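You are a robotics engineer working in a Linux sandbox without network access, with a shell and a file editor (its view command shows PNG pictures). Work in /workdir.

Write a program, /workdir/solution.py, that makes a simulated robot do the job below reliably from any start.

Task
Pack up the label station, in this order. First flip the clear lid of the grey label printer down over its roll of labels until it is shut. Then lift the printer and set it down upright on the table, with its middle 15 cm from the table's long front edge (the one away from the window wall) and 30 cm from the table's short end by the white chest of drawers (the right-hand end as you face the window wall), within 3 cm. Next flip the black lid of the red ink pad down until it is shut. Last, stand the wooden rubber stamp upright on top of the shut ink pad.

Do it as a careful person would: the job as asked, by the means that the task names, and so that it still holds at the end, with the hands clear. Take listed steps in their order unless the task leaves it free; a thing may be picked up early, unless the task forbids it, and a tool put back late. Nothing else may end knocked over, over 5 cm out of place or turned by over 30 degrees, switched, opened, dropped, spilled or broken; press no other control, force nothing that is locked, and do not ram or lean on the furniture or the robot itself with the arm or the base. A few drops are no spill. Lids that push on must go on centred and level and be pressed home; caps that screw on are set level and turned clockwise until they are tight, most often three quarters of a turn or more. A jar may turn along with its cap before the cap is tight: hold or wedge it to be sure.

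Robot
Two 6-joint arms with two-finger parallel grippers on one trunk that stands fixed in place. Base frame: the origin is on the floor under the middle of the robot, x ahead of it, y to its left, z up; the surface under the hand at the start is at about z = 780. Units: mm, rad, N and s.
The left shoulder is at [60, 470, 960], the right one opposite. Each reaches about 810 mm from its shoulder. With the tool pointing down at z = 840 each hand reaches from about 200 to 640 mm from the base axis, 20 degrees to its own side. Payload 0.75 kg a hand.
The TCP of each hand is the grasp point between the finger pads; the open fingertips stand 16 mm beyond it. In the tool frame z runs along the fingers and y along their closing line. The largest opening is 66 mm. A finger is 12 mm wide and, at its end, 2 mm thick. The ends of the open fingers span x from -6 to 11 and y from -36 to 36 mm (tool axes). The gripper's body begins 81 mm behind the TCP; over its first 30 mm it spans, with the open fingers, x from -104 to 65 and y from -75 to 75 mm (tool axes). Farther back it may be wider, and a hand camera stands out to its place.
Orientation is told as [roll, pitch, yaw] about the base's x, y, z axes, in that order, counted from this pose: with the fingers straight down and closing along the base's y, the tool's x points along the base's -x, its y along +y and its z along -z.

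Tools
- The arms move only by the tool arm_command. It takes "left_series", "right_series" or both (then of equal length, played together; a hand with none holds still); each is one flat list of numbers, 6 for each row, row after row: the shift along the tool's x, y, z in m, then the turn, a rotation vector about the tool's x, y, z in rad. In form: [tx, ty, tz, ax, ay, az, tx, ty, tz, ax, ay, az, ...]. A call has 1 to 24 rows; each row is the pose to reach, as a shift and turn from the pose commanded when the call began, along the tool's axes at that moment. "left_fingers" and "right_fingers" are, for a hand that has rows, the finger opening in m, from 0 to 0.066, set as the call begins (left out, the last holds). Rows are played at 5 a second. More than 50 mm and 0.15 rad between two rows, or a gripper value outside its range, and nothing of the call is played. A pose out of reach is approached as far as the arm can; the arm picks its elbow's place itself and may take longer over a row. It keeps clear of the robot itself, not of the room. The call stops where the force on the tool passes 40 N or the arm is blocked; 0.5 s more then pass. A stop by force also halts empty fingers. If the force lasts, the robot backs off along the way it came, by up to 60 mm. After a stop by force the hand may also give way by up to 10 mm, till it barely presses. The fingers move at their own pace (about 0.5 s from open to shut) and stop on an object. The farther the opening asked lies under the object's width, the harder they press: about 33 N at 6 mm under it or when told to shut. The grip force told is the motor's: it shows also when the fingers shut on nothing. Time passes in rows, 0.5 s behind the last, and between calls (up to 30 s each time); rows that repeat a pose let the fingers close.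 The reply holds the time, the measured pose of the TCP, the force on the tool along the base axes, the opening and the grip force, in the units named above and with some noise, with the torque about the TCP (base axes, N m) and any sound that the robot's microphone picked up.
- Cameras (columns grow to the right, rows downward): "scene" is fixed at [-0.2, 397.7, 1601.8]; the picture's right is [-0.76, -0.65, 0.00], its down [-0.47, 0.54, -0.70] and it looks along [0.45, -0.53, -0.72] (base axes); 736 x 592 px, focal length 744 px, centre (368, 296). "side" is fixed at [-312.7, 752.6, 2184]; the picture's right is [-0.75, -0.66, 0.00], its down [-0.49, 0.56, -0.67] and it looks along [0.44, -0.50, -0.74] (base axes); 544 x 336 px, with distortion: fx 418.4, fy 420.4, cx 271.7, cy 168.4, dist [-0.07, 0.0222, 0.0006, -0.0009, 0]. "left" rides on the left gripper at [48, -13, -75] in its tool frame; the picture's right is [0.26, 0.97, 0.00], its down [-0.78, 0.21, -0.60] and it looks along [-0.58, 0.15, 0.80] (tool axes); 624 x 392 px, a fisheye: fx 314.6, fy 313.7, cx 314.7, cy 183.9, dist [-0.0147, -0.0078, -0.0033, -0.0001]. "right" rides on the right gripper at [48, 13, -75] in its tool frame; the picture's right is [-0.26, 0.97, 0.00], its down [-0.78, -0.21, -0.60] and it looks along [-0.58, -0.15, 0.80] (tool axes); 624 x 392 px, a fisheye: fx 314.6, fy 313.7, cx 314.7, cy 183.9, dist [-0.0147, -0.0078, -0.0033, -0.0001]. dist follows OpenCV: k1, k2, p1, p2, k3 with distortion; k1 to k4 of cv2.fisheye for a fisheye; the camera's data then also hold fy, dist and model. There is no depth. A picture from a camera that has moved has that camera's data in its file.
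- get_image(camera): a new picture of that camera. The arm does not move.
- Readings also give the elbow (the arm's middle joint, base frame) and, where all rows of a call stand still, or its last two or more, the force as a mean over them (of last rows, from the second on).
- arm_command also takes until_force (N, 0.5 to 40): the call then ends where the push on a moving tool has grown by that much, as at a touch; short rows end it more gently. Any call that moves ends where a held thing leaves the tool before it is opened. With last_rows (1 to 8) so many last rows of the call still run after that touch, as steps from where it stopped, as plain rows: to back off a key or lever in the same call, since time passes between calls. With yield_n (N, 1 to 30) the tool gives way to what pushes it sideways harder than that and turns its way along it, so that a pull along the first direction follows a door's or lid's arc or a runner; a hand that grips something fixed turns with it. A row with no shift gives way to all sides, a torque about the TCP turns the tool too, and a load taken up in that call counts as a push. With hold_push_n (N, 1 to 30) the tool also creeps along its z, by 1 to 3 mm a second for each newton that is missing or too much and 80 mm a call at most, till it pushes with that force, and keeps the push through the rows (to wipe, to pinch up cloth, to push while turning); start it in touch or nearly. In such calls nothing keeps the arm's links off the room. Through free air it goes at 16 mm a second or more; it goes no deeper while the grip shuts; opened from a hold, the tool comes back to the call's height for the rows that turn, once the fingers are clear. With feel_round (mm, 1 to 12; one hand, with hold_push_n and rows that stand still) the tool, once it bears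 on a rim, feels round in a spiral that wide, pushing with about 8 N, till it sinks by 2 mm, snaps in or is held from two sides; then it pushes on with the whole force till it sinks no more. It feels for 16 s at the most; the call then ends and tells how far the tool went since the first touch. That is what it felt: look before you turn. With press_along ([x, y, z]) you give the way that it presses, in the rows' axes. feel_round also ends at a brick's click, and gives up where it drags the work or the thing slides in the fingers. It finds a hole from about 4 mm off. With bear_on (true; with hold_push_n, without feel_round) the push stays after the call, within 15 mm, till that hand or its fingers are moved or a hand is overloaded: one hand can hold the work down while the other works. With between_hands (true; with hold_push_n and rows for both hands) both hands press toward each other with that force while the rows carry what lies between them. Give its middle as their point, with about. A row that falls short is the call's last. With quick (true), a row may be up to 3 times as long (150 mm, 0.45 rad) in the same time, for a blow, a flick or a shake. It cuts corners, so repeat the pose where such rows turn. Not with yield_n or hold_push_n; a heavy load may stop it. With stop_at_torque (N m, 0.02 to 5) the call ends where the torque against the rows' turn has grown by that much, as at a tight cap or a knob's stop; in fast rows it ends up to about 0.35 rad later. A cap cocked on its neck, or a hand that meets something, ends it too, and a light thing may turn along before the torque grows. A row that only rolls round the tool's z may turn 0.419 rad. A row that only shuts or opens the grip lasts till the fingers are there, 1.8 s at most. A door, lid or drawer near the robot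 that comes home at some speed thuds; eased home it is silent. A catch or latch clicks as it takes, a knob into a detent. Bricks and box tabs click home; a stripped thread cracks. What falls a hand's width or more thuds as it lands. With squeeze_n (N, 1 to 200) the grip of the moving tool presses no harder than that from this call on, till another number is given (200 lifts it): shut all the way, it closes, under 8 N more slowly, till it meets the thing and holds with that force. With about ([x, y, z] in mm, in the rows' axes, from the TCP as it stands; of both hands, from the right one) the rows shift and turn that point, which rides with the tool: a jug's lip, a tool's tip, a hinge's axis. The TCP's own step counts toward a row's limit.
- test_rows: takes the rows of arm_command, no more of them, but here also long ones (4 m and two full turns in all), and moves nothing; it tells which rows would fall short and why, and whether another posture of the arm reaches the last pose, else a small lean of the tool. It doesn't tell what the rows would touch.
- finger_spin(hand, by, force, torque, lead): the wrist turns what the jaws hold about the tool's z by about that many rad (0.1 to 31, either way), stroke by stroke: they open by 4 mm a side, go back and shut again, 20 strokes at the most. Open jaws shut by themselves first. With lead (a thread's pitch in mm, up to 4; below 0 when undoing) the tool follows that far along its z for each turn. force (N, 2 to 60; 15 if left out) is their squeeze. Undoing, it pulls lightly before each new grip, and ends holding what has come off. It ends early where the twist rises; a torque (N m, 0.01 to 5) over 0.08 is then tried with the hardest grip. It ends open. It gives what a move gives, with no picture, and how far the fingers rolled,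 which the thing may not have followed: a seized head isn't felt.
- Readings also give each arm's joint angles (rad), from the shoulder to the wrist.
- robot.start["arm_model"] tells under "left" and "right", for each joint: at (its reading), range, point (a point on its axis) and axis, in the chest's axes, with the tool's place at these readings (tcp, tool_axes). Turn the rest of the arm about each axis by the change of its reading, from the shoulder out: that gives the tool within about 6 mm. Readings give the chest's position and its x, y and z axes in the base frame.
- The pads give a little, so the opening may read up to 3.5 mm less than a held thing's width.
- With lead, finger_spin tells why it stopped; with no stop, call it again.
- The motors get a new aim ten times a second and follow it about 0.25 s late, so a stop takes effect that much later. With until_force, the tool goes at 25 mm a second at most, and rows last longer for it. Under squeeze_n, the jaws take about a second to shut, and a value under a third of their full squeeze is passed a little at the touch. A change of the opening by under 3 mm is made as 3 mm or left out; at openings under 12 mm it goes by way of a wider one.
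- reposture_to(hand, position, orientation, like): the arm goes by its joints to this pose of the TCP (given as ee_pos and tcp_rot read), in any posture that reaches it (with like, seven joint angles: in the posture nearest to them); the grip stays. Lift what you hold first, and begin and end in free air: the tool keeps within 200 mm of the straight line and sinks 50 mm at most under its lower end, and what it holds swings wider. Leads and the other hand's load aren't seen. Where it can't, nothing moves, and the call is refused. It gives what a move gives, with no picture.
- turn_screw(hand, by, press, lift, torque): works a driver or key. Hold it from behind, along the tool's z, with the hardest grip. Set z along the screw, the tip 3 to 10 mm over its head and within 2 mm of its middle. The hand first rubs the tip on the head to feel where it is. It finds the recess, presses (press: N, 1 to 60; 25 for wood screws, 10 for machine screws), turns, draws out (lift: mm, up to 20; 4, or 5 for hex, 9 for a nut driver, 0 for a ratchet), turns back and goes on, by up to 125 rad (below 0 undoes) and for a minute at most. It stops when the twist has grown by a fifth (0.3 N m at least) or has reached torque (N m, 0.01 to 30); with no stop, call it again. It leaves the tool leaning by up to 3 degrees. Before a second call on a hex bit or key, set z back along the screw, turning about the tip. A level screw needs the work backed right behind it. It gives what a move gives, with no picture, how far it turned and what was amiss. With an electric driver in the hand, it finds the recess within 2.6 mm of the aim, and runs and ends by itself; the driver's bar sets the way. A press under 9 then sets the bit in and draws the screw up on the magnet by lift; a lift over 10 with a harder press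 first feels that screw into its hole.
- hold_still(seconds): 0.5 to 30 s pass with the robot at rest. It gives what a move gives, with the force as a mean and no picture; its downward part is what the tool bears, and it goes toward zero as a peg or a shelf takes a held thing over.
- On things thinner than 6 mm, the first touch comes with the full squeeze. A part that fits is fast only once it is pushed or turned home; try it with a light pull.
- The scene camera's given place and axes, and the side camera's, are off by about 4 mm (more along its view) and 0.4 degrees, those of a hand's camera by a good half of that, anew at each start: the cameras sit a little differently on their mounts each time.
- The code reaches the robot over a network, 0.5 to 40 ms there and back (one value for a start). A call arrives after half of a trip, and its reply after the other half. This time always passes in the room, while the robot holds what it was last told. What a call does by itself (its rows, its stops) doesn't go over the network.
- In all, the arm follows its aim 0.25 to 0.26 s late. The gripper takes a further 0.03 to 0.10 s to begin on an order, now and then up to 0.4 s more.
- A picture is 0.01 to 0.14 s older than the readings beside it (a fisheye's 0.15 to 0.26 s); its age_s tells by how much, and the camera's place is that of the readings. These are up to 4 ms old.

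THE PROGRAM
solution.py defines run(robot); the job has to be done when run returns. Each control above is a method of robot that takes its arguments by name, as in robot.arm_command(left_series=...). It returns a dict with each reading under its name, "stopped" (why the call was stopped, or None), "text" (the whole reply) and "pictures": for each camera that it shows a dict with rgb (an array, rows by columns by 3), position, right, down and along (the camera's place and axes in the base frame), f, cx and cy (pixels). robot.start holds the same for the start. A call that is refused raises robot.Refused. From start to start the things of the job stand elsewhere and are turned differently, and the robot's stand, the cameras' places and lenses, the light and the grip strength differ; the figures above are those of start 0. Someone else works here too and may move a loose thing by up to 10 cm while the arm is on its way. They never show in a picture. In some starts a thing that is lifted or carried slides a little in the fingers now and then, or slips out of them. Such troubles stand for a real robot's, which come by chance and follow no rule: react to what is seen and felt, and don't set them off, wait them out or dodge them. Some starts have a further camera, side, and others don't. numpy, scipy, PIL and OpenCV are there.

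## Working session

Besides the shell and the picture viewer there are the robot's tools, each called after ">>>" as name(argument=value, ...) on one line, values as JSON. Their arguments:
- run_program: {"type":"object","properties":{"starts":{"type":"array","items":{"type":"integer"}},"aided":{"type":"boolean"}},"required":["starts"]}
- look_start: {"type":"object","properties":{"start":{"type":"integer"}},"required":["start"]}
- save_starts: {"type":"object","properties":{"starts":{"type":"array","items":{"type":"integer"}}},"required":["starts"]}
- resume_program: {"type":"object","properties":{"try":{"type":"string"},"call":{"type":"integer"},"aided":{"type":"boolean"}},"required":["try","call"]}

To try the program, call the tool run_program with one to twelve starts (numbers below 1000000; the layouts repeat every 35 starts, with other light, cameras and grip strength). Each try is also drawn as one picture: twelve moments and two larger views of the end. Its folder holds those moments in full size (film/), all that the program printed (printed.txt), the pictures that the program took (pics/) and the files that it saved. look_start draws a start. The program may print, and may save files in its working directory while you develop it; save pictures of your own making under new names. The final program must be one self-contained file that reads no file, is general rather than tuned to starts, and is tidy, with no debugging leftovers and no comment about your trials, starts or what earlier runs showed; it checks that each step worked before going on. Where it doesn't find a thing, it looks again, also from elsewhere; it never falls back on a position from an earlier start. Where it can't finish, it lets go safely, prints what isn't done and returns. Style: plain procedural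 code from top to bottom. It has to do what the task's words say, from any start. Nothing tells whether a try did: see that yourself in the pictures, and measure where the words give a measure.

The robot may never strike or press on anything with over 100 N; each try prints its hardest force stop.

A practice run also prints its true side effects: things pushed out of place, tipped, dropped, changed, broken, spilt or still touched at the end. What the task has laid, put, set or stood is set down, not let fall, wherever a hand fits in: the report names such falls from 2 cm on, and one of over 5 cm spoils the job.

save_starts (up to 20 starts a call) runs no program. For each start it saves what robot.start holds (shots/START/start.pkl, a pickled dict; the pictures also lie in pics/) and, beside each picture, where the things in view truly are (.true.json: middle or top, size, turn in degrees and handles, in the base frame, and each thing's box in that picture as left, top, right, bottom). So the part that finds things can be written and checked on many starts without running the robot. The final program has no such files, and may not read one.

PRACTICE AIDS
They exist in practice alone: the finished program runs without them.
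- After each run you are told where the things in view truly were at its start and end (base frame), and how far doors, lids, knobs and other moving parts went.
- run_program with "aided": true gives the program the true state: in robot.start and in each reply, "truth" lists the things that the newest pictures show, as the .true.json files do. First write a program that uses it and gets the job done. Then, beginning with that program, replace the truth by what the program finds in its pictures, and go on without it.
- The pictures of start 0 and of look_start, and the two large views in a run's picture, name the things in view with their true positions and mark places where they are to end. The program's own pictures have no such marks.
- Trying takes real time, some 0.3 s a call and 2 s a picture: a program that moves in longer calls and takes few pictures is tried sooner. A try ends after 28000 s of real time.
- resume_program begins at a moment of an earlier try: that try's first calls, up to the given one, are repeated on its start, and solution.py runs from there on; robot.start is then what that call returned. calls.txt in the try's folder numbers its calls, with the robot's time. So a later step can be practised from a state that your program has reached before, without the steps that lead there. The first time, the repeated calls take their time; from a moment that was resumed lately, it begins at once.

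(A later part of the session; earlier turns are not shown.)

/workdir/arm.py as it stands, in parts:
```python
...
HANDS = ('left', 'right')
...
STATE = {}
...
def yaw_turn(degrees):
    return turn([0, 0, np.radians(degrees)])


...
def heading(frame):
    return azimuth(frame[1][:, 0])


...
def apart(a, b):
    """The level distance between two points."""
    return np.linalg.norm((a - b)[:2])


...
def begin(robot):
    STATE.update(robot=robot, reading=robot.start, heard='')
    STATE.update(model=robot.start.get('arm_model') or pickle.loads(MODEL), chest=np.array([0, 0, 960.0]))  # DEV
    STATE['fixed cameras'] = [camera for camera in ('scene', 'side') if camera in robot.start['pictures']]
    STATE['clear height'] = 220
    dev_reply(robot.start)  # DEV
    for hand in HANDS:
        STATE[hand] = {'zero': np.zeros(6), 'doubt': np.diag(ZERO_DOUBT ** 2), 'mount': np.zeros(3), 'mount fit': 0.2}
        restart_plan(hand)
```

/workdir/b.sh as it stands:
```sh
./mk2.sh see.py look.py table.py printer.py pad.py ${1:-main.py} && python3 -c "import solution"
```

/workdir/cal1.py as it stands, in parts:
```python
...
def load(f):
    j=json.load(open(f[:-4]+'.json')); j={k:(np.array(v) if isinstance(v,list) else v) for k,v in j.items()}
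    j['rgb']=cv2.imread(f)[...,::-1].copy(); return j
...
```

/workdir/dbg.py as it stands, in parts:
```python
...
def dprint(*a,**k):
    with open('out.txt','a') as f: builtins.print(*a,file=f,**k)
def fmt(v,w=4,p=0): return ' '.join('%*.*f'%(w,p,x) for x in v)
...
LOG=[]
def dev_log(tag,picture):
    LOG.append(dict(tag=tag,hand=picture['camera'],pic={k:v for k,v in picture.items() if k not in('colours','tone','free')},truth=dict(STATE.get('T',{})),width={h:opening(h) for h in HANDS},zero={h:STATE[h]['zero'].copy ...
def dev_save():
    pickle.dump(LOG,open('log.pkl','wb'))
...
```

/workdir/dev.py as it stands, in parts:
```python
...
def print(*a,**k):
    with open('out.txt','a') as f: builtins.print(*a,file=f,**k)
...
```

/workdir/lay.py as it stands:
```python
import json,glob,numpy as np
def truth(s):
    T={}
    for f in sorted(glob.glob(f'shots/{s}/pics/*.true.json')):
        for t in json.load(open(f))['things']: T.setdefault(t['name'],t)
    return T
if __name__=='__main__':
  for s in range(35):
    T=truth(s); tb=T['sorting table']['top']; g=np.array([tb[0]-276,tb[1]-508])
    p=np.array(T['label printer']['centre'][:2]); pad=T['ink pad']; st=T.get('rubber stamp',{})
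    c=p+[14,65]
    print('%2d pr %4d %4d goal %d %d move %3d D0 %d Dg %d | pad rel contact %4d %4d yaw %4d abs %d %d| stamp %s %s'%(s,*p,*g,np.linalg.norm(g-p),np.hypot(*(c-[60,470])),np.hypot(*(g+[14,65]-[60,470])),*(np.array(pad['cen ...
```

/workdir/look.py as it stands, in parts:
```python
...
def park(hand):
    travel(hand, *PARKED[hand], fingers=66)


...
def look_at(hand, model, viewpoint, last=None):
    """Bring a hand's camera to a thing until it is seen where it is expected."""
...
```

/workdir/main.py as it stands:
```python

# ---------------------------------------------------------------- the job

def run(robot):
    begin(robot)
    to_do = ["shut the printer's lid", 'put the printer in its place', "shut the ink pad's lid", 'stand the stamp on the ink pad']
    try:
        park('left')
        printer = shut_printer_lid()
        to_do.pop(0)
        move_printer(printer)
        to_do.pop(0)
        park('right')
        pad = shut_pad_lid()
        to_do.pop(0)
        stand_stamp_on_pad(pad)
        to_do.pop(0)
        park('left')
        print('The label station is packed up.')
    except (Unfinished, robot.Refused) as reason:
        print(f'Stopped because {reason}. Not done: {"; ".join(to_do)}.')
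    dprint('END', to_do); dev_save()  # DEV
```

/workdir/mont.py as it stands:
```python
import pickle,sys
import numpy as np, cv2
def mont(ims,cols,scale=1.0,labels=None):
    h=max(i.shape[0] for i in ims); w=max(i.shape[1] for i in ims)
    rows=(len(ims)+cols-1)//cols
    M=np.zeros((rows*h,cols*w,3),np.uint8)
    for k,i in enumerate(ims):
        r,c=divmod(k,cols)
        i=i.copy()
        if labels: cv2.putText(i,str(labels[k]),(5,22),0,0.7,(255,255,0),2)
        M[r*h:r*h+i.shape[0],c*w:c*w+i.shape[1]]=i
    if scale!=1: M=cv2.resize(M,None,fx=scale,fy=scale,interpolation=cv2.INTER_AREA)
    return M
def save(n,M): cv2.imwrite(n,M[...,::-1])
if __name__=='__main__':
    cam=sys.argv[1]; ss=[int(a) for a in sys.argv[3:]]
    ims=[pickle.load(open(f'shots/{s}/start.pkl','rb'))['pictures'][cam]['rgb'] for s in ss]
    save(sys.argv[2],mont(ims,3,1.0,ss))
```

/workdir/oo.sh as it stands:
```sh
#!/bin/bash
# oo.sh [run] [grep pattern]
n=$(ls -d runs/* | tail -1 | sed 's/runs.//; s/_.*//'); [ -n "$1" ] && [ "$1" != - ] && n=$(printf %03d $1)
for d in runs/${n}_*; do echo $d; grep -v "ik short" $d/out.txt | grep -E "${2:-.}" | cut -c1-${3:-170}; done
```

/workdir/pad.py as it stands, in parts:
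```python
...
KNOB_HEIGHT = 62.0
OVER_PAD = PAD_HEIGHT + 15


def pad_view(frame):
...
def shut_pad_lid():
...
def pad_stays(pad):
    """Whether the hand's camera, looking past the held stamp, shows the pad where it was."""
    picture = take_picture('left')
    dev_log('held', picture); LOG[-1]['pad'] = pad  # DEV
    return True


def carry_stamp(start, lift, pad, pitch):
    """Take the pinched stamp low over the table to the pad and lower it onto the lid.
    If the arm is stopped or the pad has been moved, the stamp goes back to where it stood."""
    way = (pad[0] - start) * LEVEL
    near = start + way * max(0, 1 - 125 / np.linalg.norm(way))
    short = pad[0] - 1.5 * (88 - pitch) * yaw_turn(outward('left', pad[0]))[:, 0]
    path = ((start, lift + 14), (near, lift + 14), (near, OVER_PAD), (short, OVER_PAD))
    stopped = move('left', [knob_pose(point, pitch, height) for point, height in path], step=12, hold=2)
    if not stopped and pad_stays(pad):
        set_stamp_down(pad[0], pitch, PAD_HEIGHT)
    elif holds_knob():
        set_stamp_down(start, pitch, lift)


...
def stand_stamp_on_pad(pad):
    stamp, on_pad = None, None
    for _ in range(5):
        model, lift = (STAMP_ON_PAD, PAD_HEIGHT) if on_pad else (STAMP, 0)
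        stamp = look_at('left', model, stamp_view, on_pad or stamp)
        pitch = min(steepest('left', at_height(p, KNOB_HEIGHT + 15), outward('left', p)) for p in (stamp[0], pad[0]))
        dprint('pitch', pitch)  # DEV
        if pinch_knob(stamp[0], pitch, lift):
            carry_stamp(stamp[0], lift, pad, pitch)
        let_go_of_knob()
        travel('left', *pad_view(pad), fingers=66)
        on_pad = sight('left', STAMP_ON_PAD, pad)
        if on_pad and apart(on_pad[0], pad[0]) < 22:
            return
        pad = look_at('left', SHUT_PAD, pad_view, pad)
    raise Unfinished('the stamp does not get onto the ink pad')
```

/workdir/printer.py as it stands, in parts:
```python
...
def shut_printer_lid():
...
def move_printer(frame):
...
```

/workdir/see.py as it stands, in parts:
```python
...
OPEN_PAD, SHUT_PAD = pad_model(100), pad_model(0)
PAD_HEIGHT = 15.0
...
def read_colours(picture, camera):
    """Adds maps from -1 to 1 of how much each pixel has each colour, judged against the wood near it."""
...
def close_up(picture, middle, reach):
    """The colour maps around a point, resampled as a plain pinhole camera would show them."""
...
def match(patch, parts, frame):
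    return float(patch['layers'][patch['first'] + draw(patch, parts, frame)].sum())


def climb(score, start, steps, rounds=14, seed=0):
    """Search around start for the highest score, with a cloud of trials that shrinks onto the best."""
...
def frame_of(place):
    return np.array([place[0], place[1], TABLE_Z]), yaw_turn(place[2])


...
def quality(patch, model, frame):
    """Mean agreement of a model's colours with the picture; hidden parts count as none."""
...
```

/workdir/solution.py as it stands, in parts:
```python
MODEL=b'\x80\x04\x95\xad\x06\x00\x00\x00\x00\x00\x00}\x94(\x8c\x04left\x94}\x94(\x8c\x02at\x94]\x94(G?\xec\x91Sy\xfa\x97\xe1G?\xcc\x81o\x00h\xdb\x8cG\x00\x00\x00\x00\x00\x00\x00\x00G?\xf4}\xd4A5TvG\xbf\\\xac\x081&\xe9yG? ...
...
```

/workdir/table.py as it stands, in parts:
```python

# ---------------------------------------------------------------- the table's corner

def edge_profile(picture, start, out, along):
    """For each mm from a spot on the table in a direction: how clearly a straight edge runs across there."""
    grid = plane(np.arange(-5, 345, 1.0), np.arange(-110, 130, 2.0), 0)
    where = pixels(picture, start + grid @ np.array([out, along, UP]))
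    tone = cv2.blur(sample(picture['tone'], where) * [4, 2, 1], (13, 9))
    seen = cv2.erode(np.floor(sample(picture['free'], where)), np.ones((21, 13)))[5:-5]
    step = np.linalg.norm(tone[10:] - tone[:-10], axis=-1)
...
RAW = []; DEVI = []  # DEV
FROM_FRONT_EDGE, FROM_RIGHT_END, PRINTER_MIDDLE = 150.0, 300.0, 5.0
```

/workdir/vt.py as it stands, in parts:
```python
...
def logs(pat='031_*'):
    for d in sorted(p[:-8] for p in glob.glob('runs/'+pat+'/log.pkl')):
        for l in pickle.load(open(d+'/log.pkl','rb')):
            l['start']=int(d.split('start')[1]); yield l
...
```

```bash
cd /workdir; cat > chk.py <<'E'
import glob,re,sys,numpy as np
from lay import truth
for d in sorted(sum([glob.glob('runs/%s_*'%a) for a in sys.argv[1:]],[])):
    s=int(d.split('start')[1]); T=truth(s%35); o=[]; first={}
    L=open(d+'/out.txt').read().split('\n')
    for l in L:
        m=re.match(r'  t\s*(\d+) (\w+)\s+(\w+)\s+q(\S+) at\s+(\S+)\s+(\S+)',l)
        if m:
            n={'printer':'label printer','pad':'ink pad','stamp':'rubber stamp'}[m[3]]
            first.setdefault(n,[]).append((m[2],float(m[4]),np.array([float(m[5]),float(m[6])])))
        if 'stopped' in l or 'reach' in l: o.append(l[6:70])
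        if 'none' in l: o.append(' '.join(l.split()[1:]))
    for n,v in first.items():
        if n in T:
            e=[np.linalg.norm(p-T[n]['centre'][:2]) for c,q,p in v]
            o.append('%s %s'%(n.split()[1],' '.join('%s%.0f/%d'%(c[0],x,100*q) for (c,q,p),x in zip(v,e))))
    print(s,'hops',sum(l.startswith('hop') for l in L),'|',' | '.join(o))
E
python3 chk.py 046
cat > t13.py <<'E'
exec(open('vt.py').read())
def below(picture,pad):
    patch = close_up(picture, pad[0], 130)
    start=np.r_[pad[0][:2], heading(pad)]
    place, score = climb(lambda p: match(patch, SHUT_PAD['parts'], frame_of(p))-20*np.sum(((p-start)/25)**2), start, (15, 15, 10))
    return place-start, quality(patch,dict(SHUT_PAD,around=[]),frame_of(place))
ims=[];L=[]
for pat in ('046_*',):
  for l in logs(pat):
    if l['tag']=='held':
        p=read_colours(l['pic'],'left'); c,R=l['pad']
        ims.append((255*(l['pic']['rgb'][:200,110:520]/255.)**0.7).astype(np.uint8)); L.append(l['start'])
        seen=(p['colours']['orange']<0).astype(np.float32); seen[100:]=0
        p['colours']['black']=p['colours']['black']*seen
        d,q=below(p,(c,R))
        o='%3d at0 %s q%.2f |'%(l['start'],fmt(d,3),q)
        for r in (30,50,80):
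            v=[below(p,(c+yaw_turn(a)@[r,0,0],R)) for a in range(0,360,45)]
            o+=' r%d '%r+' '.join('%d/%d'%(np.hypot(*d[:2]),100*q) for d,q in v if np.hypot(*d[:2])<20)
        print(o)
save('v/z.png',mont(ims,4,0.8,L))
E
python3 t13.py 2>&1 | grep -v Warn
```

```text
2003 hops 1 | left ink pad none -1.00 | printer s6/75 r15/85 r4/80 r7/81 r65/78 | pad s4/88 l7/94 l6/87 | stamp s0/76 l4/95 l133/82
2004 hops 1 | left ink pad none -1.00 | printer s5/76 r9/86 r2/78 r5/75 r56/74 | pad s4/83 l6/59 l3/74 | stamp s5/88 l2/97 l298/79
2005 hops 2 | left ink pad none -1.00 | printer s5/65 r19/83 r5/78 r15/73 r81/74 r100/74 | pad s5/89 l6/86 l18/85 l16/82 | stamp s7/55 l16/95 l17/95 l214/81
2007 hops 1 | left ink pad none -1.00 | printer s18/33 r9/87 r3/88 r7/79 r4/76 r131/76 | pad s21/83 l6/59 l11/78 l14/94 | stamp s20/90 l11/95 l162/81
2008 hops 1 | left ink pad none -1.00 | printer s7/71 r15/87 r6/76 r7/81 r145/80 | pad s6/92 l6/94 l4/86 | stamp s4/92 l8/95 l288/78
2009 hops 2 | left ink pad none -1.00 | printer s8/53 r6/89 r8/89 r8/84 r1/82 r88/76 r177/78 | pad s7/73 l0/96 l4/92 | stamp s8/91 l8/96 l226/83
2010 hops 1 | scene label printer none -0.01 | side label printer none 0.05 | left ink pad none -1.00 | printer s6/32 r5/88 r3/81 r6/79 r144/74 | pad s11/81 l9/77 l1/84 | stamp s14/43 l3/91 l2/95 l227/73
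2012 hops 2 | left ink pad none -1.00 | printer s13/73 r4/85 r4/81 r3/76 r100/74 r132/74 | pad s9/62 l7/88 l7/78 | stamp s8/94 l8/96 l286/85
2013 hops 1 | left ink pad none -1.00 | printer s4/65 r10/85 r5/80 r11/79 r70/72 | pad s7/86 l13/92 l5/93 l3/84 | stamp s5/78 l7/96 l315/80
2014 hops 1 | left ink pad none -1.00 | printer s10/47 r13/88 r8/88 r10/83 r8/77 r109/75 | pad s56/53 l13/91 l8/94 l10/88 | stamp s12/80 l5/95 l306/76
2003 at0   1   3  -0 q0.42 | r30  r50  r80 
2004 at0   1   0   2 q0.29 | r30  r50  r80 
2005 at0   0   4   2 q0.33 | r30  r50  r80 
2007 at0   2  -1   0 q0.40 | r30  r50  r80 0/0
2008 at0   3   2  -4 q0.39 | r30  r50  r80 14/0
2009 at0  -3  -1  -1 q0.43 | r30  r50  r80 12/1
2010 at0  -5   2  -1 q0.39 | r30  r50  r80 
2012 at0  -3  -6  -7 q0.23 | r30 9/20 16/20 18/24 17/26 r50 12/21 r80 11/0 1/0
2013 at0   2   3   1 q0.39 | r30  r50  r80 
2014 at0  -5  -5  -2 q0.41 | r30  r50  r80 0/0
```

```bash
cd /workdir; python3 - <<'E'
s=open('pad.py').read()
s=s.replace('''    dev_log('held', picture); LOG[-1]['pad'] = pad  # DEV
    return True
''','''    if not picture:
        return False
    dev_log('held', picture); LOG[-1]['pad'] = pad  # DEV
    colours = picture['colours']
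    colours['black'][FINGERTIP_ROW:] = 0
    colours['black'][colours['orange'] > 0] = 0
    patch, lid = close_up(picture, pad[0], 130), dict(SHUT_PAD, around=[])
    was = np.r_[pad[0][:2], heading(pad)]
    place, _ = climb(lambda p: match(patch, lid['parts'], frame_of(p)) - np.sum((p - was) ** 2) / 30, was, (15, 15, 10))
    dprint('held', fmt(place - was), '%.2f' % quality(patch, lid, frame_of(place)))  # DEV
    return apart(place, was) < 15 and quality(patch, lid, frame_of(place)) > 0.1
''')
s=s.replace("OVER_PAD = PAD_HEIGHT + 15\n","OVER_PAD = PAD_HEIGHT + 15\nFINGERTIP_ROW = 100\n")
s=s.replace("def carry_stamp(start, lift, pad, pitch):","def carry_stamp(start, lift, pad, pitch, pad_is_sure):")
s=s.replace("if not stopped and pad_stays(pad):","if not stopped and (pad_is_sure or pad_stays(pad)):")
s=s.replace("    stamp, on_pad = None, None\n","    stamp, on_pad, pad_is_sure = None, None, False\n")
s=s.replace("carry_stamp(stamp[0], lift, pad, pitch)\n","carry_stamp(stamp[0], lift, pad, pitch, pad_is_sure)\n")
s=s.replace("""        pad = look_at('left', SHUT_PAD, pad_view, pad)
    raise""","""        before, pad = pad, look_at('left', SHUT_PAD, pad_view, pad)
        pad_is_sure = apart(before[0], pad[0]) < 10
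    raise""")
open('pad.py','w').write(s)

s=open('table.py').read()
s=s.replace("FROM_FRONT_EDGE, FROM_RIGHT_END, PRINTER_MIDDLE = 150.0, 300.0, 5.0\n","")
s=s.replace("""the table's corner

""","""the table's corner

FROM_FRONT_EDGE = 150.0
FROM_RIGHT_END = 300.0
PRINTER_MIDDLE = 5.0  # along its x: between the middles with and without the label tray


""",1)
open('table.py','w').write(s)

s=open('arm.py').read()
s=s.replace("""    STATE.update(robot=robot, reading=robot.start, heard='')
    STATE.update(model=robot.start.get('arm_model') or pickle.loads(MODEL), chest=np.array([0, 0, 960.0]))  # DEV
""","""    robot.start.setdefault('arm_model', pickle.loads(MODEL))  # DEV
    STATE.update(robot=robot, reading=robot.start, heard='', model=robot.start['arm_model'],
                 chest=np.array(robot.start['chest position'], float))
""")
open('arm.py','w').write(s)

open('main.py','w').write('''

# ---------------------------------------------------------------- the job

def run(robot):
    begin(robot)
    to_do = ["shut the printer's lid", 'put the printer in its place',
             "shut the ink pad's lid", 'stand the stamp on the ink pad']
    try:
        park('left')
        printer = shut_printer_lid()
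        to_do.pop(0)
        move_printer(printer)
        to_do.pop(0)
        park('right')
        pad = shut_pad_lid()
        to_do.pop(0)
        stand_stamp_on_pad(pad)
        print('The label station is packed up.')
    except (Unfinished, robot.Refused) as reason:
        print(f'Stopped because {reason}. Not done: {"; ".join(to_do)}.')
    for hand in HANDS:
        try:
            park(hand)
        except (Unfinished, robot.Refused) as reason:
            print(f'The {hand} hand is not drawn back because {reason}.')
    dprint('END', to_do); dev_save()  # DEV
''')
open('head.txt','w').write('''"""Pack up the label station: shut the printer's lid, carry the printer to its place,
shut the ink pad's lid and stand the stamp on it. Lengths are in mm."""

''')
open('final.sh','w').write('''#!/bin/bash
cd /workdir; cat head.txt arm.py see.py look.py table.py printer.py pad.py main.py | grep -v '# DEV$' > final.py
python3 -m pyflakes final.py 2>/dev/null; python3 -c "import final" && wc -l final.py
''')
E
chmod +x final.sh; ./final.sh; grep -n "dev_\|dprint\|r1(\|pickle\|LOG\|fmt(" final.py; python3 - <<'E'
import pickle
s=pickle.load(open('/workdir/shots/3/start.pkl','rb')); print(type(s),[k for k in s], s['chest position'], s['chest axes'])
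import glob
print({(tuple(round(v) for v in pickle.load(open(f,'rb'))['chest position']),str(pickle.load(open(f,'rb'))['chest axes'])) for f in glob.glob('/workdir/shots/*/start.pkl')})
E
./b.sh
```

```text
962 final.py
<class 'dict'> ['stopped', 'text', 'time', 'left_ee_pos', 'left_tcp_rot', 'left_ft_force', 'left_wrist_torque', 'left_grip_width', 'left_gripper_force', 'left_joint angles', 'left_elbow', 'right_ee_pos', 'right_tcp_rot', 'right_ft_force', 'right_wrist_torque', 'right_grip_width', 'right_gripper_force', 'right_joint angles', 'right_elbow', 'chest position', 'chest axes', 'pictures', 'arm_model'] [0.0, -0.0, 960.0] [[1.0, 0.0, 0.0], [0.0, 1.0, 0.0], [0.0, 0.0, 1.0]]
{((0, 0, 960), '[[1.0, 0.0, 0.0], [0.0, 1.0, 0.0], [0.0, 0.0, 1.0]]'), ((0, 0, 960), '[[1.0, -0.0002, 0.0], [0.0002, 1.0, 0.0], [0.0, 0.0, 1.0]]')}
```

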